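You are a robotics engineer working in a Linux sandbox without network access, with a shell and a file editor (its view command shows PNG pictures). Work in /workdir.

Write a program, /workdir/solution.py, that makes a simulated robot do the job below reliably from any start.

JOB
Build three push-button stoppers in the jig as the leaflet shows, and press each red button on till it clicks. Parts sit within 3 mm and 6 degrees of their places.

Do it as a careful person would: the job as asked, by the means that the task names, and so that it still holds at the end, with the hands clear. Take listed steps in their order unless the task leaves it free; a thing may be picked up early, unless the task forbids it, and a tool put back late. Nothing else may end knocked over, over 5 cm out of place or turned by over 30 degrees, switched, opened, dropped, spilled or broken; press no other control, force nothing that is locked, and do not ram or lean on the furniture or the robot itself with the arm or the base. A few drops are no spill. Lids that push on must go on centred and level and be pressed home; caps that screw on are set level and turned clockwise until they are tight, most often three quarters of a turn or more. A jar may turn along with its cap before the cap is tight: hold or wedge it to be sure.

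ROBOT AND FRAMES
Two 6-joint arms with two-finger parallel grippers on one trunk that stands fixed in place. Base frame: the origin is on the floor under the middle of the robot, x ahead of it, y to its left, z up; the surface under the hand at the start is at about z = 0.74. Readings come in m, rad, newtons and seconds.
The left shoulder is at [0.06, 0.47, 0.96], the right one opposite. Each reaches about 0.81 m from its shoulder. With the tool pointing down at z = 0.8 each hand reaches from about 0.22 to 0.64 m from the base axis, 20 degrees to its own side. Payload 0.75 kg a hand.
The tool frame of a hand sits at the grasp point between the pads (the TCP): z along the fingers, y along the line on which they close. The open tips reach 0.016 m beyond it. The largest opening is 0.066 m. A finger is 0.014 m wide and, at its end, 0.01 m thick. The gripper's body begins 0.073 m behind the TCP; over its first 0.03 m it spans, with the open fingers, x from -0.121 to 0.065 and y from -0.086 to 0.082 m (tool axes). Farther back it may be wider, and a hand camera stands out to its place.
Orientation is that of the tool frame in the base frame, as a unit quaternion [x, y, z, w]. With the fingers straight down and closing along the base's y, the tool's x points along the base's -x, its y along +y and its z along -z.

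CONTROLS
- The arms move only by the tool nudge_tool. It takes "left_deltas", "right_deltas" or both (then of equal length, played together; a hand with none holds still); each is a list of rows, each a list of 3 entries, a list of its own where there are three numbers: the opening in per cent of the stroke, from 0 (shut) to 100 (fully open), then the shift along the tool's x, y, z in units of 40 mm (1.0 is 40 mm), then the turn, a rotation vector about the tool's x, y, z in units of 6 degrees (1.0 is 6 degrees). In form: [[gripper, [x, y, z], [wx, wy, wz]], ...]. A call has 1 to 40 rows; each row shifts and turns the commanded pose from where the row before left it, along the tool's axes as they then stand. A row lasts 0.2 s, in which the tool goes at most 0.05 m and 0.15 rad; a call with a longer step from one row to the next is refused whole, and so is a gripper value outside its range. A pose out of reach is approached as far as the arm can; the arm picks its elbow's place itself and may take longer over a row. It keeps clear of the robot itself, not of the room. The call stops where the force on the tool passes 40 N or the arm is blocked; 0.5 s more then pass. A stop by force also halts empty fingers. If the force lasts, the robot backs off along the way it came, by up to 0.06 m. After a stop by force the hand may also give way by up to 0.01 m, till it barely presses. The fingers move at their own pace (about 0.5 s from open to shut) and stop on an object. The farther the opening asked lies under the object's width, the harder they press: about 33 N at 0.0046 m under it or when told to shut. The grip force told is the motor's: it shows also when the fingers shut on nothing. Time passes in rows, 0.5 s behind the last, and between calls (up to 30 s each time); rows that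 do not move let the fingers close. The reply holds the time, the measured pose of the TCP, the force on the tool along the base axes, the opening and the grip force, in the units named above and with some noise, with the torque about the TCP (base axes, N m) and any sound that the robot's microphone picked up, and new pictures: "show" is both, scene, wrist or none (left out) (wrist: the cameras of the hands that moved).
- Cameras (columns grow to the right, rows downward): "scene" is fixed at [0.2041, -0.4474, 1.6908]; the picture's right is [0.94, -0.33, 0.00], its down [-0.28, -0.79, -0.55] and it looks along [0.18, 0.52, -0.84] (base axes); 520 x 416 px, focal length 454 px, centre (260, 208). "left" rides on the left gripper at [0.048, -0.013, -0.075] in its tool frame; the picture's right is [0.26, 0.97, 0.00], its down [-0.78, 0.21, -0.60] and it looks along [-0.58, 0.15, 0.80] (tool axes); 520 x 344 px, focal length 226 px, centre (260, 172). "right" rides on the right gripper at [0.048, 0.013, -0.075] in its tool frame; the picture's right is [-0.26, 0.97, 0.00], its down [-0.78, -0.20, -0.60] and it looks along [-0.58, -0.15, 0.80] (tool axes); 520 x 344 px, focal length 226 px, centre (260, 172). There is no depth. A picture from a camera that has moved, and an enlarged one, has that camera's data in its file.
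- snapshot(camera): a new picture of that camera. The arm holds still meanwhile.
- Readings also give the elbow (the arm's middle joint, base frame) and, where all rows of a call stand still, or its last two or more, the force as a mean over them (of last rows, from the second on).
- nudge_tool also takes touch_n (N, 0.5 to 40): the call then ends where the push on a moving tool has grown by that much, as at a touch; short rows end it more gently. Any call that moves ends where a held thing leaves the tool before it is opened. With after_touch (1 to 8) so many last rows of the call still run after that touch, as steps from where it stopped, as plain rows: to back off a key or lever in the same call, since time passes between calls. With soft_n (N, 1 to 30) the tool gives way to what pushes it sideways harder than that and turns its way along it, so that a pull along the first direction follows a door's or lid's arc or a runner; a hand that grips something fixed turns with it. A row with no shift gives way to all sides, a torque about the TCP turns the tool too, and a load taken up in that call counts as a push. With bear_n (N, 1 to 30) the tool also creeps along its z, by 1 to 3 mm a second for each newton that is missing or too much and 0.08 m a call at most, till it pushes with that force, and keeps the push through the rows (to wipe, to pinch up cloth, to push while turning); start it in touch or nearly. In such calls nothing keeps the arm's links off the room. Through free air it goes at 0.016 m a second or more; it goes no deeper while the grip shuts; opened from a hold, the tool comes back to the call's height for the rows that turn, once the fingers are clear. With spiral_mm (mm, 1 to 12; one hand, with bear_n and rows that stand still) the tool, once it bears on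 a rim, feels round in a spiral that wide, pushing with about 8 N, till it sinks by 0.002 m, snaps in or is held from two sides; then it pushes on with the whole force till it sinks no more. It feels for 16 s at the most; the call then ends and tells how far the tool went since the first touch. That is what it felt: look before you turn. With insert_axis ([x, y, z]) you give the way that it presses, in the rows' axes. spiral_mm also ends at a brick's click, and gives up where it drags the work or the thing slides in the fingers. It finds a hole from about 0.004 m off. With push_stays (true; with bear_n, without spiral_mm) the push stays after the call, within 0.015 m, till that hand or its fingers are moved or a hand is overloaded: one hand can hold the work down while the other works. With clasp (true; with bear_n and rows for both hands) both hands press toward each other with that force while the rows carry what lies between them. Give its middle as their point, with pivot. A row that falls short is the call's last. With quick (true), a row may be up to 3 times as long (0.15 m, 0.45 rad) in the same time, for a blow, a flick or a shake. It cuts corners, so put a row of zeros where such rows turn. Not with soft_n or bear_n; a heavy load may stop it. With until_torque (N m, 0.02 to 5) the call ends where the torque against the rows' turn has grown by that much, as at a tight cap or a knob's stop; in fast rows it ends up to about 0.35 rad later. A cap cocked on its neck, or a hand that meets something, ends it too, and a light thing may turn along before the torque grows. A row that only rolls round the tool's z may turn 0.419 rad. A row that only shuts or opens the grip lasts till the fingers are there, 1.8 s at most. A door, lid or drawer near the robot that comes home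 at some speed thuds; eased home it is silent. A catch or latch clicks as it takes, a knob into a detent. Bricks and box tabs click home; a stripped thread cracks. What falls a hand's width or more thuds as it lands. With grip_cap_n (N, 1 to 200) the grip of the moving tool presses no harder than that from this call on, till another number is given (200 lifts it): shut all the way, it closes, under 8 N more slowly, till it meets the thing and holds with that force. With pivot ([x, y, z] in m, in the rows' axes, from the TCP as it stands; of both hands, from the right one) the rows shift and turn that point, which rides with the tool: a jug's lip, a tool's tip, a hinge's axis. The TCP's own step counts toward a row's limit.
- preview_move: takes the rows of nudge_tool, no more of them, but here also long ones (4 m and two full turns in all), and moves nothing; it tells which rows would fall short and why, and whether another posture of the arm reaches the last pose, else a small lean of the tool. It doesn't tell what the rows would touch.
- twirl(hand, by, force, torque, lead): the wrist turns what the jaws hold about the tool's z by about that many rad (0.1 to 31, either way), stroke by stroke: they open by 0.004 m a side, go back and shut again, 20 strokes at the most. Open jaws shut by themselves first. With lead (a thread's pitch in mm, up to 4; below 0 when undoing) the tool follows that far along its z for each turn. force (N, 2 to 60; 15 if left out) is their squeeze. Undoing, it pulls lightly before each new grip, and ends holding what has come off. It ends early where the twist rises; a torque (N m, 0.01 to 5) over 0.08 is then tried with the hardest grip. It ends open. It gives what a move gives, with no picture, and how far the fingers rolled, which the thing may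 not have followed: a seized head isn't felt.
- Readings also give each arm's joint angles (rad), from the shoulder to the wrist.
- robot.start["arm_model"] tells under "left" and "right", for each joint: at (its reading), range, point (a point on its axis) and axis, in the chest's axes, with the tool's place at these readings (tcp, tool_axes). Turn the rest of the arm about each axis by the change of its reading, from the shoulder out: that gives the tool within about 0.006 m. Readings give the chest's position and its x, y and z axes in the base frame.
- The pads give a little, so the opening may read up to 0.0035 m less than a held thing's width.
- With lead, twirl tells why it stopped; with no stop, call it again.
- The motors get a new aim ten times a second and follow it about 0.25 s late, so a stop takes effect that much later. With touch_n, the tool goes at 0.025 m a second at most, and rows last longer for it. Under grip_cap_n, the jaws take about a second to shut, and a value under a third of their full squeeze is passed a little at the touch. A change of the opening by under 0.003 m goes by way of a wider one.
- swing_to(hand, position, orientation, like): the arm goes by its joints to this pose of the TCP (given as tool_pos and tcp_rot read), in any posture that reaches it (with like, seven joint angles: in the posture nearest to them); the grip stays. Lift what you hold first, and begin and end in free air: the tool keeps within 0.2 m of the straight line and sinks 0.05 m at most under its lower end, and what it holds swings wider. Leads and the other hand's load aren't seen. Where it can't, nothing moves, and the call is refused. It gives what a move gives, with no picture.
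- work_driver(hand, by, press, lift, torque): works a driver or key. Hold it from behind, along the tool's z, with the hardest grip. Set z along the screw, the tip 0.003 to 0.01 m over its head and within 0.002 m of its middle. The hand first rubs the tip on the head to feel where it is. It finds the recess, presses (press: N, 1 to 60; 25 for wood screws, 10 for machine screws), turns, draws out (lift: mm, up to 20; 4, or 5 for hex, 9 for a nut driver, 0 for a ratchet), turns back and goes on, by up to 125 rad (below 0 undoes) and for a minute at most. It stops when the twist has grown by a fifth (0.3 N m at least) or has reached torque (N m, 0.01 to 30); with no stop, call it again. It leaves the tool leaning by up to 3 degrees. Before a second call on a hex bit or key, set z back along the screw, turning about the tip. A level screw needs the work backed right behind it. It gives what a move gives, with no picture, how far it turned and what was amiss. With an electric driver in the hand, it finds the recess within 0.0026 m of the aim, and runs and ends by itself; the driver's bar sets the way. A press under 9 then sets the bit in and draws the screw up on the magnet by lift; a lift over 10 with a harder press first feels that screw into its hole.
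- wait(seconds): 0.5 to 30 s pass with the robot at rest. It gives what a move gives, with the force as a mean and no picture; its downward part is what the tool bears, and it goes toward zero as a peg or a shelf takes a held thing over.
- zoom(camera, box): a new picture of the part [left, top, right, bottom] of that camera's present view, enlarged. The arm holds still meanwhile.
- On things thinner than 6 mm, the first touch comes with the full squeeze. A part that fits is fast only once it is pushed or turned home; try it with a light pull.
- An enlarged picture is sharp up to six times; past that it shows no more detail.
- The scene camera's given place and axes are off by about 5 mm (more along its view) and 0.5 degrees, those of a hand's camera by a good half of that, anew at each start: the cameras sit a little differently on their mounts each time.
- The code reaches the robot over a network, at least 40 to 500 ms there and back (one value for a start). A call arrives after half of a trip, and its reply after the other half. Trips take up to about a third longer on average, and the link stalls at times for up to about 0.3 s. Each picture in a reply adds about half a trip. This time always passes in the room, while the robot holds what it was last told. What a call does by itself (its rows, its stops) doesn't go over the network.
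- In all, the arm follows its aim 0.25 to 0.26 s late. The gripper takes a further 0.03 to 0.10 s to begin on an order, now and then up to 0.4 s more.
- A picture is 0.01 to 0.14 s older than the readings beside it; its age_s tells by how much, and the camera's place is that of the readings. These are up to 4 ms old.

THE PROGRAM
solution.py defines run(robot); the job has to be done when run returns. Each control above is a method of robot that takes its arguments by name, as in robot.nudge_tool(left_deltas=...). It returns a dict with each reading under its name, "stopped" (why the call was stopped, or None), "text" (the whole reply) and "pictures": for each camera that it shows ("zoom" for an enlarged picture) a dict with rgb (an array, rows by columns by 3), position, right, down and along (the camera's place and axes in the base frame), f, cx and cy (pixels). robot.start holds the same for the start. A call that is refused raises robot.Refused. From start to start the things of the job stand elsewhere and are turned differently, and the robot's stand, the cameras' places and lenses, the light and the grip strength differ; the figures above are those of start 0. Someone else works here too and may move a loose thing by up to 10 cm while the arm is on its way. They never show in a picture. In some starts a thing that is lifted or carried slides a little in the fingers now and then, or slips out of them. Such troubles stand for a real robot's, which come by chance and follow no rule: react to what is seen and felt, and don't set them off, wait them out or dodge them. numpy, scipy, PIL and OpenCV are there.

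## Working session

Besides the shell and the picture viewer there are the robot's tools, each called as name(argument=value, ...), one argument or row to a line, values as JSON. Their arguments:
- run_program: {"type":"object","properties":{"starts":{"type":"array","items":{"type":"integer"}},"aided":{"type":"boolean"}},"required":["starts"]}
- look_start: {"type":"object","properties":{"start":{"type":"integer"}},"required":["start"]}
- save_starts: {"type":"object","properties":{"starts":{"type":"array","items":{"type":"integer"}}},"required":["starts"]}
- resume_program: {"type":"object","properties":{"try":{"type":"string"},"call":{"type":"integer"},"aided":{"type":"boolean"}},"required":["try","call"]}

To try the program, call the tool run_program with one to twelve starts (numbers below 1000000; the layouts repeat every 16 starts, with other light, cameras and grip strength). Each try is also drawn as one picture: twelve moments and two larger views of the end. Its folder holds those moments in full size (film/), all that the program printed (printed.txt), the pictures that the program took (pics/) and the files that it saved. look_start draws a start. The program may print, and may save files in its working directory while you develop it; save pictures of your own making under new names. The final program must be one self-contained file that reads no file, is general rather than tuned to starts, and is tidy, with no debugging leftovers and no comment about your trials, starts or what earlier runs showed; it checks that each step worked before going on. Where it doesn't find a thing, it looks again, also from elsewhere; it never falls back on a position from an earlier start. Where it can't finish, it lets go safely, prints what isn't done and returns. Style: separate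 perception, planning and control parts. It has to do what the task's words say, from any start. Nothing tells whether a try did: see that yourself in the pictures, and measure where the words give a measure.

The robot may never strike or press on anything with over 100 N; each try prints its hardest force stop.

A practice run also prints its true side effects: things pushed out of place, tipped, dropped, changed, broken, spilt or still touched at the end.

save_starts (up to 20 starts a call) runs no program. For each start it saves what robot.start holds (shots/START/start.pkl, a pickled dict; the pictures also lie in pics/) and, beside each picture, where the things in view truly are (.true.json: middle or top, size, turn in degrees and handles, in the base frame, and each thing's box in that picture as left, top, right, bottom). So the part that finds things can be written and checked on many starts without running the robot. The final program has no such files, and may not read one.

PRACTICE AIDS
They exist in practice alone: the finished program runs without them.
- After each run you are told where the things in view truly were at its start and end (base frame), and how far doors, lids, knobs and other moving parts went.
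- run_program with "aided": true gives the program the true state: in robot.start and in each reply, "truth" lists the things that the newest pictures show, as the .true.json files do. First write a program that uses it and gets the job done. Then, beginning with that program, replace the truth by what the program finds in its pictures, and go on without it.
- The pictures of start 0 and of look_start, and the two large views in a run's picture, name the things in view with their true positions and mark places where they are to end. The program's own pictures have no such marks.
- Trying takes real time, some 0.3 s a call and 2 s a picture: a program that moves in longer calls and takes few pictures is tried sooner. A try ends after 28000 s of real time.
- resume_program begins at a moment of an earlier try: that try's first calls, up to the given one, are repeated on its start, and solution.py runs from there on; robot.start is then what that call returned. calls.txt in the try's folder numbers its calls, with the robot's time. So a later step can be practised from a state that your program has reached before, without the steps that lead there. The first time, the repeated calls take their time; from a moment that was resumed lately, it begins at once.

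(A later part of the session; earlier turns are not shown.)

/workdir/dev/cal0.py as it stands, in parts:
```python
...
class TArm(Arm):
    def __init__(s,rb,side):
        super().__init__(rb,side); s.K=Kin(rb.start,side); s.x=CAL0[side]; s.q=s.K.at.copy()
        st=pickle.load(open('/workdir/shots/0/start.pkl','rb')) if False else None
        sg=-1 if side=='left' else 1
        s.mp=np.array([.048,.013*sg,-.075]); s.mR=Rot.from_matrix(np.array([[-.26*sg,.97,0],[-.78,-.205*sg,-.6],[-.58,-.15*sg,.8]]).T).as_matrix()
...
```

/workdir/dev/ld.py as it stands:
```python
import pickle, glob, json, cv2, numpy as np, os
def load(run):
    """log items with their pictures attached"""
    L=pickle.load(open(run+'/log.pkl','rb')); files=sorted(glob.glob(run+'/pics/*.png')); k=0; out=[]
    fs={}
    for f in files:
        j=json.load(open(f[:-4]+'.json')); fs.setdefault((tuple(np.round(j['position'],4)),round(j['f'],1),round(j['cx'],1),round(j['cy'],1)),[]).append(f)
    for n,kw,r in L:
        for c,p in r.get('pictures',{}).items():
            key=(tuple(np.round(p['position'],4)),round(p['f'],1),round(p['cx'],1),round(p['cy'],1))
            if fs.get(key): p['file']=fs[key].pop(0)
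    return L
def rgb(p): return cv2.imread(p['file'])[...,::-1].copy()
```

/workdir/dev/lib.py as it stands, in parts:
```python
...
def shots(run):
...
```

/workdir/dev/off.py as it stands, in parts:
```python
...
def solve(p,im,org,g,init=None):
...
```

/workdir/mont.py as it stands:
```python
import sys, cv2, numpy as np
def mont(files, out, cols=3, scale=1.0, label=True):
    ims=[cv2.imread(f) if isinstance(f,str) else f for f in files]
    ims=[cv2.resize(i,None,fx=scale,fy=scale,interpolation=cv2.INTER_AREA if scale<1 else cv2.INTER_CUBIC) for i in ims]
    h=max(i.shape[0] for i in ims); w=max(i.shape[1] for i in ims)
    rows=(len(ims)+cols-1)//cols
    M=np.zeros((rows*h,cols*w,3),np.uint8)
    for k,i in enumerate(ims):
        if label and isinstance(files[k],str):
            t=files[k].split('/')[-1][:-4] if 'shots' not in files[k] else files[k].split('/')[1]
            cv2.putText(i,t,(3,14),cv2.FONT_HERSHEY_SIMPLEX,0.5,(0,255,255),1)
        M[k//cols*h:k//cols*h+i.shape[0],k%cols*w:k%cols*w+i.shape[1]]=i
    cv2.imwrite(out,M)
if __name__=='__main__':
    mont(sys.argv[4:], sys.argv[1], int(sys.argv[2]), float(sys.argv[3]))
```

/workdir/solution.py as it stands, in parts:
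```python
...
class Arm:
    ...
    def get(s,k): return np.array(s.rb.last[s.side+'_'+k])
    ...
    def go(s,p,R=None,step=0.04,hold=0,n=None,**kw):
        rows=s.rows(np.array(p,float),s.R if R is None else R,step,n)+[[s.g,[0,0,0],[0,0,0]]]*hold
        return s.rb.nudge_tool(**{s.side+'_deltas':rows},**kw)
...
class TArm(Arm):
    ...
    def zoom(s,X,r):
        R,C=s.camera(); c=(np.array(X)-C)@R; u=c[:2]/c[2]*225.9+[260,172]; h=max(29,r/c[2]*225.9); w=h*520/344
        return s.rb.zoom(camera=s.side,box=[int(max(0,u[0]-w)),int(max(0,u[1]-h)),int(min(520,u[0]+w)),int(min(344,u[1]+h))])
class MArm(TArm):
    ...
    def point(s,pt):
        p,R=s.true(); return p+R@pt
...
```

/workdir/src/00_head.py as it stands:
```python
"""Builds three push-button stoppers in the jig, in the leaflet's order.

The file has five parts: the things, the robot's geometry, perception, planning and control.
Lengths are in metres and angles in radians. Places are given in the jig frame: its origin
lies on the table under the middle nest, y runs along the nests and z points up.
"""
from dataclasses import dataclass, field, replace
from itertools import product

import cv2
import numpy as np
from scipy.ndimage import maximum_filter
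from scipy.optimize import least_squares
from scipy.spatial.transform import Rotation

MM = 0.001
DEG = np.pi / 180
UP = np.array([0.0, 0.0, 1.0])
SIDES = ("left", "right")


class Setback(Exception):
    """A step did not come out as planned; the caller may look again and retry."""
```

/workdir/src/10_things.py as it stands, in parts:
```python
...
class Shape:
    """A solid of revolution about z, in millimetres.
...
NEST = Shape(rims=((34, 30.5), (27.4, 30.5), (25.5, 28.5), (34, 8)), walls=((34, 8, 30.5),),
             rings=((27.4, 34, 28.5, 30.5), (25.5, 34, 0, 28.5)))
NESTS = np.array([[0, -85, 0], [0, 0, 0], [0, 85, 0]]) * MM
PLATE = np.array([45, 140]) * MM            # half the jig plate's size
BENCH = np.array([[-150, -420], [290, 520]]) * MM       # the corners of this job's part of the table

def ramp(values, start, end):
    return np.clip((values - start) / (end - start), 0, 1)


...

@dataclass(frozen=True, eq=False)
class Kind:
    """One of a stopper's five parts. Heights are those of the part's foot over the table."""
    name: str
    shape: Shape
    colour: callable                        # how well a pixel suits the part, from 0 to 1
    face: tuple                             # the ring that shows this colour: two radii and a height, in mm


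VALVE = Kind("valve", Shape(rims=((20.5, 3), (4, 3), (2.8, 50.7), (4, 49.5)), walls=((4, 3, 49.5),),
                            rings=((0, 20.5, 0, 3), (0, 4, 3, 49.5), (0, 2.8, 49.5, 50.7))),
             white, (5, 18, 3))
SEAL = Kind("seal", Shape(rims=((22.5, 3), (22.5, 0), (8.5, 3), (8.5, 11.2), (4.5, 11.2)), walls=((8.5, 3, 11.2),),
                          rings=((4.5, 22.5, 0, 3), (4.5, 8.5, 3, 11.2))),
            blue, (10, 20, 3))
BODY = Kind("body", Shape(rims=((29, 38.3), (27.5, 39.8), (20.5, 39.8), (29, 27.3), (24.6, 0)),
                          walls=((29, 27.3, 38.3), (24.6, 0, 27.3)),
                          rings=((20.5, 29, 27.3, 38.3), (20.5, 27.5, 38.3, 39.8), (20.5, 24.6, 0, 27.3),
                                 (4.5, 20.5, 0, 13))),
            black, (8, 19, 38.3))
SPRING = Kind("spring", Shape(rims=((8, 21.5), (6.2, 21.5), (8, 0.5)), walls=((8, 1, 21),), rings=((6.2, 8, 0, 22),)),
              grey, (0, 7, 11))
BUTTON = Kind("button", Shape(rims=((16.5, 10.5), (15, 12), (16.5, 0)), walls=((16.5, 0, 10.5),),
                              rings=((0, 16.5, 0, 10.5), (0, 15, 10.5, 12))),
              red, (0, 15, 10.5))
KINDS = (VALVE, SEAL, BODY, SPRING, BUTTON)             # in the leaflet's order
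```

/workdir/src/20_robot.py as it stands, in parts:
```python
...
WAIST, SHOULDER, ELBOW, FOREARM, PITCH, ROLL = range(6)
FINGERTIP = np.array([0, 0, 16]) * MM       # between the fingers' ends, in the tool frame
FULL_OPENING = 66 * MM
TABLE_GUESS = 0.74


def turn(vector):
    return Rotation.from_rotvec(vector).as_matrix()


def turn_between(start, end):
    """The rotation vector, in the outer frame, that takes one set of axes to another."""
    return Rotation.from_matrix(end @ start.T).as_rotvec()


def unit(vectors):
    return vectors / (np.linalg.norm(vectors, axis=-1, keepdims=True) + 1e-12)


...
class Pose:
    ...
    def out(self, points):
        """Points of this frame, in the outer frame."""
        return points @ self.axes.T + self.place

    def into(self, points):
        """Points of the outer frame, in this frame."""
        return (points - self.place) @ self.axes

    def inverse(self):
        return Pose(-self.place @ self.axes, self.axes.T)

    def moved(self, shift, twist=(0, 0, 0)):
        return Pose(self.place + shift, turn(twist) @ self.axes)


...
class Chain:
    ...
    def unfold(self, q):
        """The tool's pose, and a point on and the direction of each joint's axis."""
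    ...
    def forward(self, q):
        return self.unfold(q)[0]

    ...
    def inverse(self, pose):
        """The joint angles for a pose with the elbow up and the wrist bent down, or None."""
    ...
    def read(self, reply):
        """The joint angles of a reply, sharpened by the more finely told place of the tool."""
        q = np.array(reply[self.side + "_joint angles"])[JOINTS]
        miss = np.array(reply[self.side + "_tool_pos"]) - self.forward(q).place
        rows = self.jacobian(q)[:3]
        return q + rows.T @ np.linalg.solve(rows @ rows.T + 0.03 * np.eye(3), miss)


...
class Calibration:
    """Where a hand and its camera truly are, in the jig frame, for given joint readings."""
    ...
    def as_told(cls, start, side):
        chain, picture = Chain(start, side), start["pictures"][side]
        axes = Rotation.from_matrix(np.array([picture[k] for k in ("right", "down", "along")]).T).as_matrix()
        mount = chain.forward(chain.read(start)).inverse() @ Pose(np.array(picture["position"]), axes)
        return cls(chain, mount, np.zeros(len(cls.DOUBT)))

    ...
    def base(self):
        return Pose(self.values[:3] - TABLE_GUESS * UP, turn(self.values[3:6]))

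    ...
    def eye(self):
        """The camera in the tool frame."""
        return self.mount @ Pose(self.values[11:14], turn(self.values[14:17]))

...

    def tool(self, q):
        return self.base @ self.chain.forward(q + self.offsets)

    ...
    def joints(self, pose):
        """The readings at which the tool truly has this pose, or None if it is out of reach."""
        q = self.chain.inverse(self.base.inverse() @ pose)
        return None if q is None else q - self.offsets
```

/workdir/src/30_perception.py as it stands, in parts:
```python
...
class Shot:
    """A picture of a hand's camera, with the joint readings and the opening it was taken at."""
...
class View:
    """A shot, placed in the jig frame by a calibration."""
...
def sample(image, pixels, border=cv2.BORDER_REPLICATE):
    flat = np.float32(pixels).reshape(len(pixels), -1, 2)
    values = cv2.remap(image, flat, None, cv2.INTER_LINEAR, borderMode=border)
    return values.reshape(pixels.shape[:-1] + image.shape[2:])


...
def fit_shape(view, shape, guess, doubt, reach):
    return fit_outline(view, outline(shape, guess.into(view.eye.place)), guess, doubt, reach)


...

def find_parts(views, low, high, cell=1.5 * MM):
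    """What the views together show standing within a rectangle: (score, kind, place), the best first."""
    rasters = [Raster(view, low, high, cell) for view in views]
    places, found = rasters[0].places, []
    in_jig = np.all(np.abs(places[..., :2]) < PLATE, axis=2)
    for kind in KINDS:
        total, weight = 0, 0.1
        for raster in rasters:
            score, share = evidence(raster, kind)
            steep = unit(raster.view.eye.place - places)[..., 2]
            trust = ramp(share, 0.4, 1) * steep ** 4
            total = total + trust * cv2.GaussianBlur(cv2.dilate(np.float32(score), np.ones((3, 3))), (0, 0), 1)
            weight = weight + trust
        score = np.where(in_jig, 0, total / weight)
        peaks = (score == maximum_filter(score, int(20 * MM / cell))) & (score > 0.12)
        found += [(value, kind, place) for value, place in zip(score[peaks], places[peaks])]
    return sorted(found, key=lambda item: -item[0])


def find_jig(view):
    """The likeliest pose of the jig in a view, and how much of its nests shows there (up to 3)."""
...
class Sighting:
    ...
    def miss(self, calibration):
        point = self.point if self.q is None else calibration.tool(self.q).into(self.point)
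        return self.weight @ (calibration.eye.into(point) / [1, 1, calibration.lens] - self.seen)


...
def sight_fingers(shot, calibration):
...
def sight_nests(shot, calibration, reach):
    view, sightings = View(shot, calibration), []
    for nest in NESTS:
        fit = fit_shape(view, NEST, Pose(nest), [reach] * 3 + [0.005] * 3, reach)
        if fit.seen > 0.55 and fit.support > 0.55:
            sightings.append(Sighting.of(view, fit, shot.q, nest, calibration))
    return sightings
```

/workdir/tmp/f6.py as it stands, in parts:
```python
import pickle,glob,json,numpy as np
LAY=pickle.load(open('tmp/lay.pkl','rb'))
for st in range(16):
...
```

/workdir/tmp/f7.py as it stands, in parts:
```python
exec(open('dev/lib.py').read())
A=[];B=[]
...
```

```bash
cd /workdir; python3 - <<'E'
s=open('/workdir/src/10_things.py').read()
a=s.index('@dataclass(frozen=True, eq=False)\nclass Kind')
s=s[:a]+'''@dataclass(frozen=True, eq=False)
class Kind:
    """One of a stopper's five parts."""
    name: str
    shape: Shape
    colour: callable                        # how well a pixel suits the part, from 0 to 1
    face: tuple                             # the ring that shows this colour: two radii and a height, in mm
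    width: float                            # across, where it is gripped
    grip: float                             # the height of the fingers' lowest corner over its foot
    entry: float                            # the height of its foot where it meets the nest or the stem,
    release: float                          # where it is let go,
    seat: float                             # and where it belongs


VALVE = Kind("valve", Shape(rims=((20.5, 3), (4, 3), (2.8, 50.7), (4, 49.5)), walls=((4, 3, 49.5),),
                            rings=((0, 20.5, 0, 3), (0, 4, 3, 49.5), (0, 2.8, 49.5, 50.7))),
             white, (5, 18, 3), *np.array([8, 24, 30.5, 14, 13.6]) * MM)
SEAL = Kind("seal", Shape(rims=((22.5, 3), (22.5, 0), (8.5, 3), (8.5, 11.2), (4.5, 11.2)), walls=((8.5, 3, 11.2),),
                          rings=((4.5, 22.5, 0, 3), (4.5, 8.5, 3, 11.2))),
            blue, (10, 20, 3), *np.array([17, 4.3, 64.3, 26, 18.4]) * MM)
BODY = Kind("body", Shape(rims=((29, 38.3), (27.5, 39.8), (20.5, 39.8), (29, 27.3), (24.6, 0)),
                          walls=((29, 27.3, 38.3), (24.6, 0, 27.3)),
                          rings=((20.5, 29, 27.3, 38.3), (20.5, 27.5, 38.3, 39.8), (20.5, 24.6, 0, 27.3),
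                                 (4.5, 20.5, 0, 13))),
            black, (8, 19, 38.3), *np.array([58, 22, 57, 22, 21.2]) * MM)
SPRING = Kind("spring", Shape(rims=((8, 21.5), (6.2, 21.5), (8, 0.5)), walls=((8, 1, 21),), rings=((6.2, 8, 0, 22),)),
              grey, (0, 7, 11), *np.array([16, 13, 64.3, 50.5, 35]) * MM)
BUTTON = Kind("button", Shape(rims=((16.5, 10.5), (15, 12), (16.5, 0)), walls=((16.5, 0, 10.5),),
                              rings=((0, 16.5, 0, 10.5), (0, 15, 10.5, 12))),
              red, (0, 15, 10.5), *np.array([33, 3, 64.3, 60.5, 58]) * MM)
KINDS = (VALVE, SEAL, BODY, SPRING, BUTTON)             # in the leaflet's order


@dataclass(eq=False)
class Part:
    """A loose part on the table."""
    kind: Kind
    place: np.ndarray


@dataclass(eq=False)
class Stack:
    """A nest, the line that its parts go on, and the parts that are in it."""
    nest: np.ndarray
    place: np.ndarray
    kinds: list = field(default_factory=list)

    @property
    def height(self):
        return max([NEST.height] + [kind.seat + kind.shape.height for kind in self.kinds])


'''
s=s.replace("BENCH = np.array([[-150, -420], [290, 520]])","BENCH = np.array([[-165, -435], [320, 530]])")
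open('/workdir/src/10_things.py','w').write(s)
E
cat > src/40_planning.py <<'E'


# ======================================================================================
# Planning
# ======================================================================================

TILTS = np.array([0, 5, -5, 10, -10, 15, -15, 20, 24, 28]) * DEG
YAWS = np.arange(-90, 91, 15) * DEG
PAD_MIDDLE, PAD_HALF, PAD_THICK = 2 * MM, 7 * MM, 10 * MM
CARRY_HEIGHT = 82 * MM                      # clears the finished stoppers
SPARE_OPENING = 16 * MM
RELAY_COST = 8


def hand_axes(yaw, tilt):
    """Fingers down, closing across the heading yaw, and leaning toward it by tilt."""
    return turn(yaw * UP) @ turn([0, -tilt, 0]) @ np.diag([-1.0, 1.0, -1.0])


def heading(calibration, place):
    offset = place - calibration.shoulder
    return np.arctan2(offset[1], offset[0])


def grasp_pose(kind, foot, yaw, tilt):
    """The pose of a hand that grips an upright part standing at foot."""
    axes, lean = hand_axes(yaw, tilt), np.sin(tilt)
    crossing = FINGERTIP + [PAD_MIDDLE + 6 * MM * lean, 0, 0]       # where the part's axis leaves the pads
    rise = (PAD_HALF - 6 * MM * abs(lean)) * abs(lean)              # of that point over their lowest corner
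    return Pose(foot + (kind.grip + rise) * UP - axes @ crossing, axes)


def backed_off(pose, height):
    """The pose drawn back along the fingers until their tips are at this height."""
    fingers = pose.axes[:, 2]
    return pose.moved(fingers * (height - pose.out(FINGERTIP)[2]) / fingers[2])


def approach_opening(kind):
    return min(kind.width + SPARE_OPENING, FULL_OPENING)


def hand_hull(opening):
    """Points on the outside of the fingers and on the underside of the gripper's body."""
    ends = [[(x, side * (opening / 2 + y), z) for x in np.linspace(far, near, 4) for y in (0, thick / 2, thick)
             for side in (-1, 1)]
            for z, far, near, thick in np.array([(16, -7, 11, 10), (-4, -7, 13, 11), (-62, -17, 24, 38)]) * MM]
    body = [(x, y, -73) for x, y in product(np.linspace(-121, 65, 12), np.linspace(-86, 86, 11))
            if abs(x) < 40 or abs(y) < 40]
    return np.vstack([*np.linspace(ends[0], ends[1], 3), *np.linspace(ends[1], ends[2], 6), np.array(body) * MM])


def strain(calibration, pose):
    """How awkward a pose is for the arm: 0 at ease, infinite out of reach."""
    q = calibration.joints(pose)
    if q is None or q[ELBOW] < 0.32 or q[PITCH] < 0.3 or abs(q[FOREARM]) > 1.2 or abs(q[ROLL]) > 2.6:
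        return np.inf
    return ramp(q[ELBOW], 0.75, 0.3) ** 2 + ramp(q[PITCH], 0.5, 0.3) ** 2 + q[FOREARM] ** 2


def within_reach(calibration, pose):
    """The pose, drawn toward a comfortable distance from the shoulder as far as is needed."""
    outward = (pose.place - calibration.shoulder) * [1, 1, 0]
    for share in np.linspace(0, 1, 20):
        drawn = pose.moved(share * (0.35 * unit(outward) - outward))
        if strain(calibration, drawn) < 1:
            return drawn
    raise Setback("a pose is out of reach")


def lookout(calibration, place, height, yaw, tilt):
    """A pose in reach from which the camera sees a place just ahead of the fingertips."""
    pose = Pose(place, hand_axes(yaw, tilt))
    return within_reach(calibration, backed_off(pose, height))


def parking(calibration):
    """High up and to the side, out of the other arm's way."""
    outward = np.sign(calibration.chain.points[SHOULDER][1]) * 10 * DEG
    place = calibration.shoulder + turn(outward * UP) @ [0.24, 0, 0.03]
    return Pose(place, hand_axes(outward, -20 * DEG))


@dataclass(frozen=True)
class Transfer:
    """One arm takes a part to a stack, or without one to a spot where the other arm can take over."""
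    cost: float
    side: str
    part: Part
    pick: Pose
    put: Pose
    spot: np.ndarray
    stack: Stack = None


class Planner:
    """Chooses the next transfer for the table as it now stands."""

    def __init__(self, calibrations, parts, stacks):
        self.calibrations, self.parts, self.stacks = calibrations, parts, stacks
        self.known = {}

    def room(self, side, points, beside):
        """How far points stay from the robot's own base and from every thing but the one they are beside."""
        things = np.array([(*part.place[:2], part.kind.shape.radius, part.kind.shape.height)
                           for part in self.parts if part is not beside]
                          + [(*stack.nest[:2], NEST.radius, stack.height)
                             for stack in self.stacks if stack is not beside])
        across = np.linalg.norm(points[:, None, :2] - things[:, :2], axis=2) - things[:, 2]
        plate = np.max(np.c_[np.abs(points[:, :2]) - PLATE, points[:, 2] - 8 * MM], axis=1)
        slab = np.max(self.calibrations[side].base.into(points)[:, ::2] - BASE_CORNER, axis=1)
        return min(np.maximum(across, points[:, None, 2] - things[:, 3]).min(), plate.min(), slab.min())

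    def grasp(self, side, kind, foot, tilt, beside):
        """The cost and the pose of the best way to hold a part at foot with this tilt."""
        key = side, tuple(foot), tilt, id(beside)
        if key not in self.known:
            calibration, hull, options = self.calibrations[side], hand_hull(approach_opening(kind)), []
            for yaw in YAWS:
                pose = grasp_pose(kind, foot, heading(calibration, foot) + yaw, tilt)
                room = self.room(side, pose.out(hull), beside)
                if room > 0:
                    options.append(((tilt / 0.35) ** 2 + 0.3 * yaw ** 2 + 6 * ramp(room, 12 * MM, 0) ** 2, pose))
            best = np.inf, None
            for cost, pose in sorted(options, key=lambda option: option[0]):
                if cost < best[0]:
                    cost += strain(calibration, pose)
                if cost < best[0]:
                    cost += strain(calibration, pose.moved((CARRY_HEIGHT - foot[2]) * UP))
                best = min(best, (cost, pose), key=lambda option: option[0])
            self.known[key] = best
        return self.known[key]

    def transfer(self, side, part, spot, stack=None):
        """The cheapest way for this arm to take a part to a spot; the part keeps its tilt in the hand."""
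        best = Transfer(np.inf, side, part, None, None, spot, stack)
        for tilt in TILTS:
            if 2 * (tilt / 0.35) ** 2 < best.cost:
                put_cost, put = self.grasp(side, part.kind, spot, tilt, stack or part)
                pick_cost, pick = self.grasp(side, part.kind, part.place, tilt, part)
                if pick_cost + put_cost < best.cost:
                    best = replace(best, cost=pick_cost + put_cost, pick=pick, put=put)
        return best

    def direct(self, part, stack):
        spot = stack.place + part.kind.release * UP
        return min((self.transfer(side, part, spot, stack) for side in SIDES), key=lambda way: way.cost)

    def free_spots(self, part):
        """Spots with room for a part and the fingers, those easiest for both arms first."""
        shoulders = np.array([calibration.shoulder for calibration in self.calibrations.values()])
        spots = [np.array([x, y, 0]) for x, y in product(np.arange(-0.1, 0.2, 0.015), np.arange(-0.3, 0.3, 0.015))]
        spots = [spot for spot in spots if self.room(SIDES[0], spot[None], part) > part.kind.shape.radius + 12 * MM]
        return sorted(spots, key=lambda spot: np.linalg.norm(shoulders - spot, axis=1).max())

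    def relay(self, part, stack):
        """The first half of a way by both arms."""
        ways = []
        for spot, (first, second) in product(self.free_spots(part)[:36:3], (SIDES, SIDES[::-1])):
            way = self.transfer(first, part, spot)
            if way.cost < np.inf:
                onward = self.transfer(second, Part(part.kind, spot), stack.place + part.kind.release * UP, stack)
                ways.append(replace(way, cost=way.cost + onward.cost))
        return min(ways, key=lambda way: way.cost, default=None)

    def next_transfer(self, kind):
        parts = [part for part in self.parts if part.kind is kind]
        stacks = [stack for stack in self.stacks if kind not in stack.kinds]
        if not parts:
            raise Setback(f"no loose {kind.name} was found")
        count = min(len(parts), len(stacks))
        plan = min(([self.direct(part, stack) for part, stack in zip(some, order)]
                    for some in combinations(parts, count) for order in permutations(stacks, count)),
                   key=lambda ways: sum(min(way.cost, RELAY_COST) for way in ways))
        way = min(plan, key=lambda way: way.cost)
        if way.cost > RELAY_COST:
            relay = self.relay(way.part, way.stack)
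            way = relay if relay and relay.cost + RELAY_COST / 2 < way.cost else way
        if way.cost == np.inf:
            raise Setback(f"no arm can get at a {kind.name}")
        return way
E
sed -i 's/from itertools import product/from itertools import combinations, permutations, product/' src/00_head.py
python3 - <<'E'
s=open('/workdir/src/20_robot.py').read()
s=s.replace("TABLE_GUESS = 0.74\n","TABLE_GUESS = 0.74\nBASE_CORNER = np.array([0.185, 0.835])      # the upper front edge of the slab that carries the arms: x, z\n")
open('/workdir/src/20_robot.py','w').write(s)
E
cat > tmp/p1.py <<'E'
exec(open('dev/lib.py').read())
LAY=pickle.load(open('tmp/lay.pkl','rb')); K={k.name:k for k in KINDS}; st=pickle.load(open('shots/0/start.pkl','rb'))
for l,(J,L) in LAY.items():
    cal={s:replace(Calibration.as_told(st,s),values=np.r_[-J,np.zeros(15)]) for s in SIDES}; parts=[Part(K[k],np.r_[p,0]-J) for k,p in L]; stacks=[Stack(n,n) for n in NESTS]; o=''; t=time.time()
    for k in KINDS:
        for it in range(7):
            if all(k in s.kinds for s in stacks): break
            P=Planner(cal,parts,stacks)
            try: w=P.next_transfer(k)
            except Setback as e: o+=f' [{e}]'; break
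            tilt=np.degrees(np.arcsin(-w.pick.axes[2,0])); room=P.room(w.side,w.pick.out(hand_hull(approach_opening(k))),w.part)
            o+=f' {k.name[:2]}{w.side[0].upper()}{tilt:.0f}'+(f'(c{w.cost:.0f} r{room*1e3:.0f})' if w.cost>4 else '')+('' if w.stack else '>')
            if w.stack: w.stack.kinds.append(k); parts.remove(w.part)
            else: w.part.place=w.spot
    print(l,o,round(time.time()-t))
E
python3 tmp/p1.py
```

```text
0  vaL-0 vaL5 vaL28(c4 r34) seL-0 seL-0 seL15 boR-0 boL-0 boR10 spR-0 spR10 spR28(c5 r17) buR-0 buR10 buR28(c6 r73) 46
1  vaL-0 vaL20 vaR24 seL-0 seL10 seL-0> seR-0 boR-0 boR-0 boL-0 spR-0 spR-0 spR5 buR-0 buR-0 buR-0 37
2  vaL-0 vaL-0 vaL-0 seL-0 seL-0 seL-0 boL-0 boR-0 boL10 spR-0 spR10 spL28(c5 r19) buR-10 buR10 buL-5 29
3  vaL-0 vaL-0 vaL5 seL-0 seL-0 seL5 boR-0 boL-0 boL10 spR-0 spL-0 spR10 buR-0 buL-0 buR10 24
4  vaL-0 vaL-0 vaL-0 seL-0 seL-0 seL-0 boL-0 boL5 boR10 spL-0 spL10 spR10 buL-0 buR10 buL20 24
5  vaL-0 vaL-0 vaL-0 seL-0 seL15 [no loose seal was found] boL-0 boL5 boR15 spR-0 spR15 spR28(c4 r88)> spL-0 buR-0 buL-0 buR15 41
6  vaL-0 vaL10 vaR28(c5 r28) seL-0 seR-0 seL10 boR10 boL20 boR20 spR-0 spR5 spR20 buR5 buR-0 buR20 30
7  vaR-0 vaL15 vaR24(c4 r41) seL15 seL-0> seR-0 seL-0> seR-0 boR-0 boR-0 boR-0 spR-0 spR-0 spR-0 buR-0 buR-5 buR10 47
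8  vaL-0 vaL-0 vaL5 seL-0 seL-0 seL15 boL-0 boR15 boL28 spR-0 spL-0 spR28 buR-0 buR10 buR28(c5 r119) 28
9  vaL-0 vaR10 vaL15 seL-0 seL15 seL-0> seR-0 boR-0 boR-0 boL10 spR-0 spR-0 spR24 buR-0 buR-0 buR15 44
10  vaL-0 vaR5 vaL10 seR-0 seL-0 seL10 boR-0 boL15 boL20 spR-0 spR5 spR20 buR-0 buR5 buR20 29
11  vaR-0 vaL5 vaL15 seL-0 seR15 seL15 boR-0 boR15 boL28(c4 r66) spR-0 spR-0 spR15 buR-0 buR-0 buR10 31
12  vaL-0 vaR5 vaL10 seL5 seL-10 seL24(c4 r17) boL-0 boR-0 boL10 spR-0 spR-0 spR10 buR-0 buR-0 buR10 25
13  vaL-0 vaL15 vaL-0> vaR-0 seL-0 seR5 seR10 boR-0 boR-0 boL10 spR-0 spR5 spR-10 buR-0 buL-0 buR-0 29
14  vaL-0 vaL-0 vaL-0 seL-0 seL-0 seL-0 boL-0 boL-0 boL5 spR10 spL20 spL20 buL-0 buL-5 buL15 17
15  vaL-0 vaL10 vaL28(c5 r28) seL-0 seR-0 seL10 boR-0 boR-0 boR10 spR-0 spR-0 spL24 buR-0 buR-0 buR10 22
```

```bash
cd /workdir; cat >> src/30_perception.py <<'E'


# ---- close looks ---------------------------------------------------------------------

def colour_share(view, kind, pose):
    """How much of a part's face, as far as it is in view, has the part's colour."""
    inner, outer, height = np.array(kind.face) * MM
    points = np.array([(radius * np.cos(angle), radius * np.sin(angle), height)
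                       for radius in np.linspace(inner, outer, 5) for angle in np.arange(0, 360, 10) * DEG])
    pixels = view.pixels(pose.out(points))[None]
    shown = sample(view.clear, pixels, cv2.BORDER_CONSTANT)
    return (kind.colour(*np.moveaxis(sample(view.rgb, pixels), 2, 0)) * shown).sum() / (shown.sum() + 1)


def locate(view, kind, near):
    """Where a part of this kind stands on the table near a place, or None."""
    found = [place for _, what, place in find_parts([view], near[:2] - 70 * MM, near[:2] + 70 * MM, MM, [kind])]
    for place in found[:2]:
        fit = fit_shape(view, kind.shape, Pose(place), [4 * MM, 4 * MM, MM, 0.005, 0.005, 0.005], 4 * MM)
        if fit.seen > 0.6 and fit.support > 0.45:
            return fit.pose.place
    return None


def in_hand(view, kind, expected, doubt, reach):
    """The fit of a held part, with its pose in the tool frame. The pads keep it in their middle plane."""
    slide, swing = doubt
    fit = fit_shape(view, kind.shape, view.tool @ expected, [slide, 0.2 * MM, slide, 0.005, swing, 0.005], reach)
    return replace(fit, pose=view.tool.inverse() @ fit.pose)


def in_stack(view, kind, stack):
    """The fit of a part that was put into a stack, in the jig frame as the nest beside it shows it."""
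    nest = fit_shape(view, NEST, Pose(stack.nest), [1.5 * MM] * 3 + [0.003] * 3, 3 * MM)
    drift = nest.pose.place - stack.nest if nest.support > 0.5 and not stack.kinds else np.zeros(3)
    around = [(NEST, 0)] + [(other.shape, other.seat) for other in stack.kinds]
    rings = tuple((inner, outer, bottom + (seat - kind.seat) / MM, top + (seat - kind.seat) / MM)
                  for shape, seat in around for inner, outer, bottom, top in shape.rings)
    fit = fit_shape(view, replace(kind.shape, rings=kind.shape.rings + rings),
                    Pose(stack.place + kind.seat * UP + drift), [MM, MM, 2 * MM, 0.02, 0.02, 0.005], 3 * MM)
    return replace(fit, pose=fit.pose.moved(-drift))
E
python3 - <<'E'
s=open('/workdir/src/30_perception.py').read()
s=s.replace("def find_parts(views, low, high, cell=1.5 * MM):","def find_parts(views, low, high, cell=1.5 * MM, kinds=KINDS):").replace("    for kind in KINDS:\n        total, weight","    for kind in kinds:\n        total, weight")
open('/workdir/src/30_perception.py','w').write(s)
E
cat > src/50_control.py <<'E'


# ======================================================================================
# Control
# ======================================================================================

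GRIP_FORCE = 15                             # newtons
TOUCH = 4 * MM                              # a command this far into a thing presses with about 2 N


class Arm:
    """Drives one arm to true poses in the jig frame, making up for its soft joints."""

    def __init__(self, robot, side):
        self.robot, self.side = robot, side
        self.calibration = Calibration.as_told(robot.start, side)
        self.chain = self.calibration.chain
        self.grip, self.sounds = 100.0, []
        self.listen(robot.start)
        self.aim = self.q                   # the commanded joint angles

    def listen(self, reply):
        self.q, self.opening = self.chain.read(reply), reply[self.side + "_grip_width"]
        self.sounds.append(reply.get("heard") or "")
        if reply.get("stopped"):
            self.aim = self.q
            raise Setback(f"the {self.side} arm {reply['stopped']}")

    @property
    def pose(self):
        return self.calibration.tool(self.q)

    def sag(self, q):
        """How far each joint hangs from its command under the arm's weight."""
        tool, points, lines = self.chain.unfold(q)
        levers = -np.cross(lines, points[PITCH] + 0.1 * tool.axes[:, 2] - points)[:, 2]
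        return np.array([0, 0.0415, 0.034, 0.05, 0.055, 0]) * levers

    def friction(self, q):
        """How far each joint stays behind a command that drags it."""
        return np.array([0.004, 0.002 + 0.58 * abs(self.sag(q)[SHOULDER]), 0.01, 0.002, 0.002, 0.004])

    def pressure(self):
        """How much deeper the tool is commanded than it would be if it slid down freely."""
        beyond = self.aim - self.q + self.sag(self.q) - self.friction(self.q)
        return -beyond[SHOULDER] * self.calibration.jacobian(self.q, FINGERTIP)[2, SHOULDER]

    def play(self, poses, **options):
        """Sends the commanded pose through these poses, one row each."""
        poses, rows = [self.chain.forward(self.aim)] + poses, []
        for before, after in zip(poses, poses[1:]):
            step = before.inverse() @ after
            rows.append([self.grip, (step.place / (40 * MM)).tolist(),
                         (turn_between(np.eye(3), step.axes) / (6 * DEG)).tolist()])
        for first in range(0, len(rows), 40):
            self.listen(self.robot.nudge_tool(**{self.side + "_deltas": rows[first:first + 40]}, **options))

    def send(self, aim, rows=None):
        """Moves the command to these joint angles, the tool in a straight line, easing in and out."""
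        start, end = self.chain.forward(self.aim), self.chain.forward(aim)
        rows = rows or 2 + int(max(np.linalg.norm(end.place - start.place) / (25 * MM),
                                   np.abs(aim - self.aim)[[WAIST, FOREARM, PITCH, ROLL]].sum() / 0.08))
        shares = (1 - np.cos(np.linspace(0, np.pi, rows + 1)[1:])) / 2
        self.play([Pose(start.place + share * (end.place - start.place),
                        self.chain.forward(self.aim + share * (aim - self.aim)).axes) for share in shares])
        self.aim = aim

    def anchor(self):
        """Sets the command outright: rows only add to it, and the robot may have reset it."""
        pose = self.chain.forward(self.aim)
        self.listen(self.robot.swing_to(hand=self.side, position=pose.place.tolist(),
                                        orientation=Rotation.from_matrix(pose.axes).as_quat().tolist(),
                                        like=np.insert(self.aim, 2, 0).tolist()))

    def move(self, pose, rows=None):
        q = self.calibration.joints(pose)
        if q is None:
            raise Setback("a pose is out of reach")
        self.send(q - self.sag(q) + self.friction(q) * np.clip((q - self.q) / 0.01, -1, 1), rows)

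    def steer(self, point, goal, rise, first=False, rows=1):
        """A small step up or down that also brings a point of the tool over a goal.

        Only waist, shoulder and wrist move: joints that turn back stick and then jump.
        """
        jacobian = self.calibration.jacobian(self.q, point)[:, [WAIST, SHOULDER, PITCH]]
        across = np.linalg.solve(jacobian, (goal - self.pose.out(point)) * [1, 1, 0])
        aim, slack = self.aim.copy(), self.q - self.sag(self.q)
        if first:
            aim[SHOULDER] = slack[SHOULDER] - np.sign(rise) * (self.friction(self.q)[SHOULDER] - 0.004)
            aim[ELBOW] = slack[ELBOW]
        aim[WAIST] = slack[WAIST] + across[0] + np.clip(3 * across[0], -0.003, 0.003)
        aim[[SHOULDER, PITCH]] += (np.linalg.solve(jacobian, rise * UP) + 0.65 * across)[1:]
        self.send(aim, rows)

    def glide(self, point, goal, step=2 * MM, pressure=TOUCH, first=True):
        """Lowers a point of the tool to a goal. Tells whether it got there without meeting anything."""
        for count in range(80):
            left = self.pose.out(point)[2] - goal[2]
            if left < 0.4 * MM:
                return True
            if count and self.pressure() > pressure:
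                break
            self.steer(point, goal, -np.clip(0.6 * left, MM, step), first and not count)
        return False

    def open(self, opening):
        self.grip = float(min(100, 100 * opening / FULL_OPENING))
        self.play([self.chain.forward(self.aim)] * 3)

    def shut(self):
        self.grip = 0.0
        self.play([self.chain.forward(self.aim)] * 7, grip_cap_n=GRIP_FORCE)

    def shoot(self, point=None, radius=None):
        """The camera's whole picture, or an enlarged one of what lies within a radius of a point."""
        if point is None:
            reply = self.robot.snapshot(camera=self.side)
        else:
            whole = self.robot.start["pictures"][self.side]
            size, local = np.array(whole["rgb"].shape[1::-1]), (self.pose @ self.calibration.eye).into(point)
            half = size / 2 * min(1, 2 * radius * whole["f"] / local[2] / size[1])
            centre = np.clip(whole["f"] * local[:2] / local[2] + size / 2, half, size - half)
            reply = self.robot.zoom(camera=self.side, box=np.r_[centre - half, centre + half].round().tolist())
        return Shot(next(iter(reply["pictures"].values())), self.q, self.opening)

    def view(self, point=None, radius=None):
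        return View(self.shoot(point, radius), self.calibration)
E
cat > src/60_job.py <<'E'


# Where to try next when a part lands on the edge of its hole or on the stem's tip.
PECKS = [np.zeros(3)] * 2 + [turn(angle * DEG * UP) @ [radius * MM, 0, 0]
                             for radius, angles in ((2, (0, 180, 90, 270)), (3.5, (30, 210, 150, 330, 90, 270)))
                             for angle in angles]
SETBACKS = 14                               # after so many the job is given up


class Assembly:
    """The job: learns where things are, then fills the three nests part by part."""

    def __init__(self, robot):
        self.robot = robot
        self.arms = {side: Arm(robot, side) for side in SIDES}
        self.stacks = [Stack(nest, nest) for nest in NESTS]
        self.parts, self.shots, self.busy = [], [], None
        self.surveys = 0

    # ---- getting about -----------------------------------------------------------

    def take_arm(self, side):
        """The arm of this side, with the other one out of its way."""
        if self.busy not in (None, self.arms[side]):
            self.busy.move(parking(self.busy.calibration))
        self.busy = self.arms[side]
        return self.busy

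    def park_at_start(self):
        for arm in self.arms.values():
            arm.anchor()
            arm.move(parking(arm.calibration))

    # ---- learning where things are -----------------------------------------------

    def calibrate(self, side):
        """Finds the jig with this arm's camera, and from its nests how the arm truly stands."""
        arm, outward = self.take_arm(side), 1 if side == "left" else -1
        told = arm.calibration
        for x, y in ((0.39, 0.12), (0.39, 0.24), (0.33, 0), (0.45, 0.12), (0.27, 0.12), (0.51, 0.2)):
            arm.calibration = told
            arm.move(within_reach(told, Pose(np.array([x, outward * y, 0.22]),
                                             hand_axes(-outward * 75 * DEG, -15 * DEG))), )
            sightings = self.see_fingers(arm)
            arm.calibration, shot = calibrate(told, sightings), arm.shoot()
            score, jig = find_jig(View(shot, arm.calibration))
            if sightings and score > 1.3:
                arm.calibration = arm.calibration.about(jig)
                if self.study_nests(arm, sightings + sight_nests(shot, arm.calibration, 8 * MM)):
                    return
        raise Setback("the jig was not found")

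    def see_fingers(self, arm):
        shot = arm.shoot(arm.pose.out(FINGERTIP), 34 * MM)
        return sight_fingers(replace(shot, opening=FULL_OPENING), arm.calibration)

    def study_nests(self, arm, sightings):
        """Refines a calibration by close views from several sides. Tells whether all nests bore it out."""
        arm.calibration, shots = calibrate(arm.calibration, sightings), []
        near = 1 if arm.side == "left" else -1
        for y, height, yaw, tilt in ((0.03, 0.15, -45, -10), (0.08, 0.1, 30, 0), (0.08, 0.09, -70, 5),
                                     (0, 0.1, 0, 20), (0.04, 0.1, 80, 0), (0, 0.14, -40, 10)):
            place = np.array([0, near * y, 0])
            arm.move(lookout(arm.calibration, place, height, heading(arm.calibration, place) - near * yaw * DEG,
                             tilt * DEG))
            shots.append(arm.shoot())
            sightings += sight_nests(shots[-1], arm.calibration, 14 * MM)
            arm.calibration = calibrate(arm.calibration, sightings)
        sightings = [sighting for sighting in sightings if sighting.q is None]
        sightings += sum((sight_nests(shot, arm.calibration, 3 * MM) for shot in shots), [])
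        arm.calibration = calibrate(arm.calibration, sightings)
        borne_out = [sighting.point for sighting in sightings if np.linalg.norm(sighting.miss(arm.calibration)) < 4]
        return all(sum(np.allclose(point, nest) for point in borne_out) >= 2 for nest in NESTS)

    def survey(self):
        """Looks over the whole bench, each time from other places, and lists the loose parts."""
        views, swing = [], (0, 50, -50, 25, -25)[self.surveys % 5] * DEG
        self.surveys += 1
        places = [np.array([x, y, 0]) for row, y in enumerate(np.linspace(-0.36, 0.42, 7))
                  for x in (-0.06, 0.16)[::(-1) ** row]]
        for side in sorted(SIDES, key=lambda side: self.arms[side] is not self.busy):
            arm = self.take_arm(side)
            for place in places:
                if side == min(SIDES, key=lambda s: np.linalg.norm(self.arms[s].calibration.shoulder - place)):
                    yaw = heading(arm.calibration, place) + swing
                    arm.move(within_reach(arm.calibration, Pose(place + 0.21 * UP, hand_axes(yaw, -18 * DEG))))
                    views.append(arm.view())
        self.parts = []
        for _, kind, place in find_parts(views, *BENCH):
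            wanted = sum(kind not in stack.kinds for stack in self.stacks)
            if (sum(part.kind is kind for part in self.parts) < wanted
                    and all(np.linalg.norm(part.place - place) > part.kind.shape.radius + kind.shape.radius
                            for part in self.parts)):
                self.parts.append(Part(kind, place))

    # ---- handling one part -------------------------------------------------------

    def pick(self, arm, way):
        """Takes up a part, and gives its pose in the tool frame."""
        part, kind = way.part, way.part.kind
        arm.grip = 100 * approach_opening(kind) / FULL_OPENING
        arm.move(within_reach(arm.calibration, backed_off(way.pick, CARRY_HEIGHT)))
        arm.anchor()
        place = locate(arm.view(part.place + kind.shape.height / 2 * UP, 55 * MM), kind, part.place)
        if place is None or np.linalg.norm(place - part.place) > 12 * MM:
            raise Setback(f"a {kind.name} is not where it was")
        pose = way.pick.moved(place - part.place)
        above = kind.shape.height + 4 * MM - kind.grip
        arm.move(pose.moved(above * UP), rows=6)
        if not arm.glide(FINGERTIP, pose.out(FINGERTIP), 4 * MM):
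            if arm.pose.place[2] - pose.place[2] > 2.5 * MM:
                raise Setback(f"the fingers landed on something beside a {kind.name}")
        arm.shut()
        if not -3.5 * MM < arm.opening - kind.width < 1.5 * MM:
            raise Setback(f"the fingers did not get hold of a {kind.name}")
        foot = arm.pose.into(place) * [1, 0, 1]
        upright = turn([0, np.arctan2(*arm.pose.axes[2, ::2]), 0])
        held = self.check_hold(arm, kind, Pose(foot, upright), (MM, 0.01))
        arm.move(arm.pose.moved(15 * MM * UP), rows=3)
        arm.move(pose.moved(CARRY_HEIGHT * UP))
        return held

    def check_hold(self, arm, kind, held, doubt):
        middle = (arm.pose @ held).out(kind.shape.height / 2 * UP)
        fit = in_hand(arm.view(middle, max(kind.shape.radius, kind.shape.height / 2) + 12 * MM), kind, held, doubt, 4 * MM)
        return held if fit.support < 0.5 else fit.pose

    def put(self, arm, way, held):
        """Carries the held part to its stack or spot, lowers it there and lets go."""
        kind, spot = way.part.kind, way.spot

        def over(height):
            return Pose(np.r_[spot[:2], height] - way.put.axes @ held.place, way.put.axes)

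        arm.move(over(CARRY_HEIGHT))
        arm.anchor()
        held = self.check_hold(arm, kind, held, (MM, 0.02))
        entry = kind.entry if way.stack else 0
        arm.move(over(entry + 9 * MM), rows=5)
        for peck in PECKS:
            through = np.r_[spot[:2], max(entry - 5 * MM, spot[2])]
            if arm.glide(held.place, through + peck):
                arm.glide(held.place, spot + peck, 2 * MM if kind is VALVE else 4 * MM, first=False)
            height = arm.pose.out(held.place)[2]
            if height < spot[2] + 1.5 * MM:
                break
            arm.steer(held.place, spot, 9 * MM, first=True, rows=4)
        else:
            raise Setback(f"a {kind.name} does not go into its place")
        arm.open(kind.width + (8 if kind is BODY else 5) * MM)

    def press(self, arm, way):
        """Presses a button on with the shut fingers until it clicks."""
        stack, axes = way.stack, way.put.axes
        corner = FINGERTIP + [PAD_MIDDLE + PAD_HALF * np.clip(-axes[2, 0] / 0.1, -1, 1), 0, 0]
        top = stack.place + (BUTTON.seat + BUTTON.shape.height) * UP
        arm.move(arm.pose.moved(25 * MM * UP))
        arm.shut()
        arm.anchor()
        arm.move(Pose(top + 7 * MM * UP - axes @ corner, axes), rows=3)
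        for count in range(30):
            if "snap" in " ".join(arm.sounds) and count > 3 or arm.pressure() > 25 * MM:
                break
            arm.steer(corner, top, -1.5 * MM, first=not count)
        arm.steer(corner, top, 10 * MM, first=True, rows=3)
        return "snap" in " ".join(arm.sounds)

    def carry_out(self, way):
        arm, kind, stack = self.take_arm(way.side), way.part.kind, way.stack
        held = self.pick(arm, way)
        arm.sounds = []
        self.put(arm, way, held)
        if not stack:
            arm.move(backed_off(arm.pose, CARRY_HEIGHT))
            way.part.place = way.spot
            return
        clicked = kind is BUTTON and self.press(arm, way)
        arm.move(within_reach(arm.calibration, backed_off(way.put, 115 * MM)))
        view = arm.view(stack.nest + 40 * MM * UP, 45 * MM)
        fit = in_stack(view, kind, stack)
        print(kind.name, clicked, fit.support, (fit.pose.place - stack.place - kind.seat * UP) / MM)
        if kind is VALVE:
            stack.place = fit.pose.out(VALVE.shape.height * UP) * [1, 1, 0]
        stack.kinds.append(kind)
        self.parts.remove(way.part)

    def recover(self):
        arm = self.busy
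        arm.open(arm.opening + 8 * MM)
        arm.move(arm.pose.moved(max(0, 0.1 - arm.pose.out(FINGERTIP)[2]) * UP))
        arm.open(FULL_OPENING)
        arm.anchor()
        self.survey()

    def build(self):
        self.park_at_start()
        for side in SIDES:
            self.calibrate(side)
        self.survey()
        setbacks = 0
        for kind in KINDS:
            while not all(kind in stack.kinds for stack in self.stacks):
                calibrations = {side: arm.calibration for side, arm in self.arms.items()}
                try:
                    self.carry_out(Planner(calibrations, self.parts, self.stacks).next_transfer(kind))
                except Setback as setback:
                    print(f"Looking again: {setback}.")
                    setbacks += 1
                    if setbacks > 4:
                        raise
                    self.recover()
        self.busy.move(parking(self.busy.calibration))


def run(robot):
    Assembly(robot).build()
E
python3 - <<'E'
s=open('/workdir/src/20_robot.py').read()
s=s.replace('''    def tool(self, q):
        return self.base @''','''    def about(self, jig):
        """This calibration with its frame moved to where the jig was found."""
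        base = jig.inverse() @ self.base
        return replace(self, values=np.r_[base.place + TABLE_GUESS * UP, turn_between(np.eye(3), base.axes),
                                          self.values[6:]])

    def tool(self, q):
        return self.base @''')
open('/workdir/src/20_robot.py','w').write(s)
E
cat > dev/shim.py <<'E'


# ------------------------------ development shim ------------------------------
import pickle as _pk, time as _tm, traceback as _tb
np.set_printoptions(precision=1, suppress=True, linewidth=200)
_EV = []
class _Log:
    def __init__(s, robot):
        s.r=robot; s.start=robot.start; s.Refused=robot.Refused; s.items=[('start',{},s.strip(robot.start))]
    def strip(s,r):
        d={k:v for k,v in r.items() if k!='pictures'}
        d['pictures']={c:{k:v for k,v in p.items() if k!='rgb'} for c,p in (r.get('pictures') or {}).items()}
        return d
    def __getattr__(s,n):
        def f(**kw):
            r=getattr(s.r,n)(**kw); s.items.append((n,kw,s.strip(r)))
            for p in (r.get('pictures') or {}).values(): p['call']=len(s.items)-1
            return r
        return f
def _plain(x):
    if isinstance(x,Pose): return ('Pose',x.place,x.axes)
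    if isinstance(x,Kind): return ('Kind',x.name)
    if isinstance(x,Shot): return ('Shot',x.picture.get('call'),x.q,x.opening)
    if isinstance(x,View): return ('View',_plain(x.shot),x._cal.chain.side,x._cal.values)
    if isinstance(x,Calibration): return ('Cal',x.chain.side,x.values)
    if isinstance(x,Arm): return ('Arm',x.side,x.q,x.aim,x.calibration.values)
    if isinstance(x,Assembly): return None
    if isinstance(x,Planner): return None
    if hasattr(x,'__dataclass_fields__'): return (type(x).__name__,{k:_plain(getattr(x,k)) for k in x.__dataclass_fields__})
    if isinstance(x,(list,tuple)): return [_plain(v) for v in x]
    return x
_vi=View.__init__
def _vinit(s,shot,cal): s._cal=cal; _vi(s,shot,cal)
View.__init__=_vinit
def _spy(f,name):
    def g(*a,**k):
        e=dict(name=name,call=len(_RB.items),args=_plain(a),kw={x:_plain(v) for x,v in k.items()}); _EV.append(e)
        try: r=f(*a,**k); e['out']=_plain(r); return r
        except Exception as x: e['err']=repr(x); raise
        finally: e['end']=len(_RB.items)
    return g
for _n in _SPIED_F:
    if _n in globals(): globals()[_n]=_spy(globals()[_n],_n)
for _c,_n in _SPIED_M:
    if hasattr(globals()[_c],_n): setattr(globals()[_c],_n,_spy(getattr(globals()[_c],_n),_n))
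_run=run
def run(robot):
    global _RB
    _RB=_Log(robot); t=_tm.time()
    try: (globals().get('main') or _run)(_RB)
    except Exception: print(_tb.format_exc()[-900:])
    finally:
        _pk.dump(_RB.items,open('log.pkl','wb')); _pk.dump(_EV,open('events.pkl','wb')); print('calls',len(_RB.items),'real',round(_tm.time()-t),'cpu',round(_tm.process_time()))
E
cat > build.sh <<'E'
#!/bin/bash
# ./build.sh final | ./build.sh [extra files]  (development build with logging)
cd /workdir
if [ "$1" = final ]; then cat src/[0-9]*.py > solution.py; else
{ cat src/[0-9]*.py "$@"; echo; echo "_SPIED_F='locate in_hand in_stack find_jig calibrate find_parts'.split(); _SPIED_M=[('Arm',n) for n in 'glide steer move'.split()]+[('Assembly',n) for n in 'pick put press carry_out survey recover study_nests'.split()]"; cat dev/shim.py; } > solution.py; fi
python3 -m py_compile solution.py && wc -l solution.py
E
chmod +x build.sh; ./build.sh
```

```text
1258 solution.py
```

run_program(
  starts=[0],
  aided=true,
)

```text
start 0: the program ran to its end; ended at 1021 s after 734 calls; force stops 0; side effects: none; picture: runs/022_start0/film.png
truly, at the start (base frame, m): stopper valve middle [0.337, 0.426, 0.765], turned 36.0 degrees; valve seal middle [0.517, 0.176, 0.746], turned -111.0 degrees; stopper body middle [0.41, 0.278, 0.76], turned 9.0 degrees; button spring middle [0.396, -0.154, 0.751], turned -143.0 degrees; stopper valve middle [0.608, 0.211, 0.765], turned -72.0 degrees; valve seal middle [0.664, 0.324, 0.746], turned 94.0 degrees; stopper body middle [0.345, -0.078, 0.76], turned -3.0 degrees; button spring middle [0.558, -0.066, 0.751], turned 16.0 degrees; stopper valve middle [0.603, 0.054, 0.765], turned 33.0 degrees; valve seal middle [0.494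, 0.297, 0.746], turned -173.0 degrees; stopper body middle [0.623, -0.222, 0.76], turned 177.0 degrees; button spring middle [0.394, -0.239, 0.751], turned -16.0 degrees; push button middle [0.351, -0.161, 0.746], turned -99.0 degrees; push button middle [0.461, -0.225, 0.746], turned 172.0 degrees; push button middle [0.474, -0.301, 0.746], turned -73.0 degrees
truly, at the end (base frame, m): stopper body middle [0.44, 0.125, 0.781], turned -5.0 degrees; button spring middle [0.396, -0.154, 0.751], turned -143.0 degrees; stopper valve middle [0.441, 0.04, 0.779], turned -99.0 degrees; stopper body middle [0.441, -0.047, 0.821], turned -4.0 degrees; button spring middle [0.558, -0.066, 0.751], turned 16.0 degrees; valve seal middle [0.44, 0.04, 0.764], turned 159.0 degrees; stopper body middle [0.441, -0.043, 0.781], turned -151.0 degrees; button spring middle [0.394, -0.239, 0.751], turned -16.0 degrees; push button middle [0.351, -0.161, 0.746], turned -99.0 degrees; push button middle [0.461, -0.225, 0.746], turned 172.0 degrees; push button middle [0.474, -0.301, 0.746], turned -73.0 degrees; ribbed pressure screw middle [0.375, 0.615, 0.753], turned -90.0 degrees; blue handled key middle [0.59, 0.595, 0.779], turned 0.0 degrees; screw base middle [0.42, 0.74, 0.758], turned -90.0 degrees
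valve False 0.7894736842105263 [ 0.6 -0.1 -0.9]
valve False 0.8333333333333334 [ 1.1 -1.  -0.4]
valve False 0.8958333333333334 [-0.3 -1.3  0.5]
seal False 0.9215686274509803 [-0.6  1.   0.4]
seal False 0.9411764705882353 [-0.5  0.8  0.3]
seal False 0.9090909090909091 [ 1.  -0.3  1. ]
body False 0.8494623655913979 [-0.   0.  -0.1]
Looking again: a body does not go into its place.
Looking again: a body does not go into its place.
Looking again: no loose body was found.
Looking again: a body is not where it was.
Looking again: a body is not where it was.
nt call last):
  File "solution.py", line 1255, in run
    try: (globals().get('main') or _run)(_RB)
         ~~~~~~~~~~~~~~~~~~~~~~~~~~~~~~~^^^^^
  File "solution.py", line 1203, in run
    Assembly(robot).build()
    ~~~~~~~~~~~~~~~~~~~~~^^
  File "solution.py", line 1192, in build
    self.carry_out(Planner(calibrations, self.parts, self.stacks).next_transfer(kind))
    ~~~~~~~~~~~~~~^^^^^^^^^^^^^^^^^^^^^^^^^^^^^^^^^^^^^^^^^^^^^^^^^^^^^^^^^^^^^^^^^^^^
  File "solution.py", line 1243, in g
    try: r=f(*a,**k); e['out']=_plain(r); return r
           ~^^^^^^^^
  File "solution.py", line 1157, in carry_out
    held = self.pick(arm, way)
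  File "solution.py", line 1243, in g
    try: r=f(*a,**k); e['out']=_plain(r); return r
           ~^^^^^^^^
  File "solution.py", line 1093, in pick
    raise Setback(f"a {kind.name} is not where it was")
<run_path>.Setback: a body is not where it was

calls 735 real 1559 cpu 86
```

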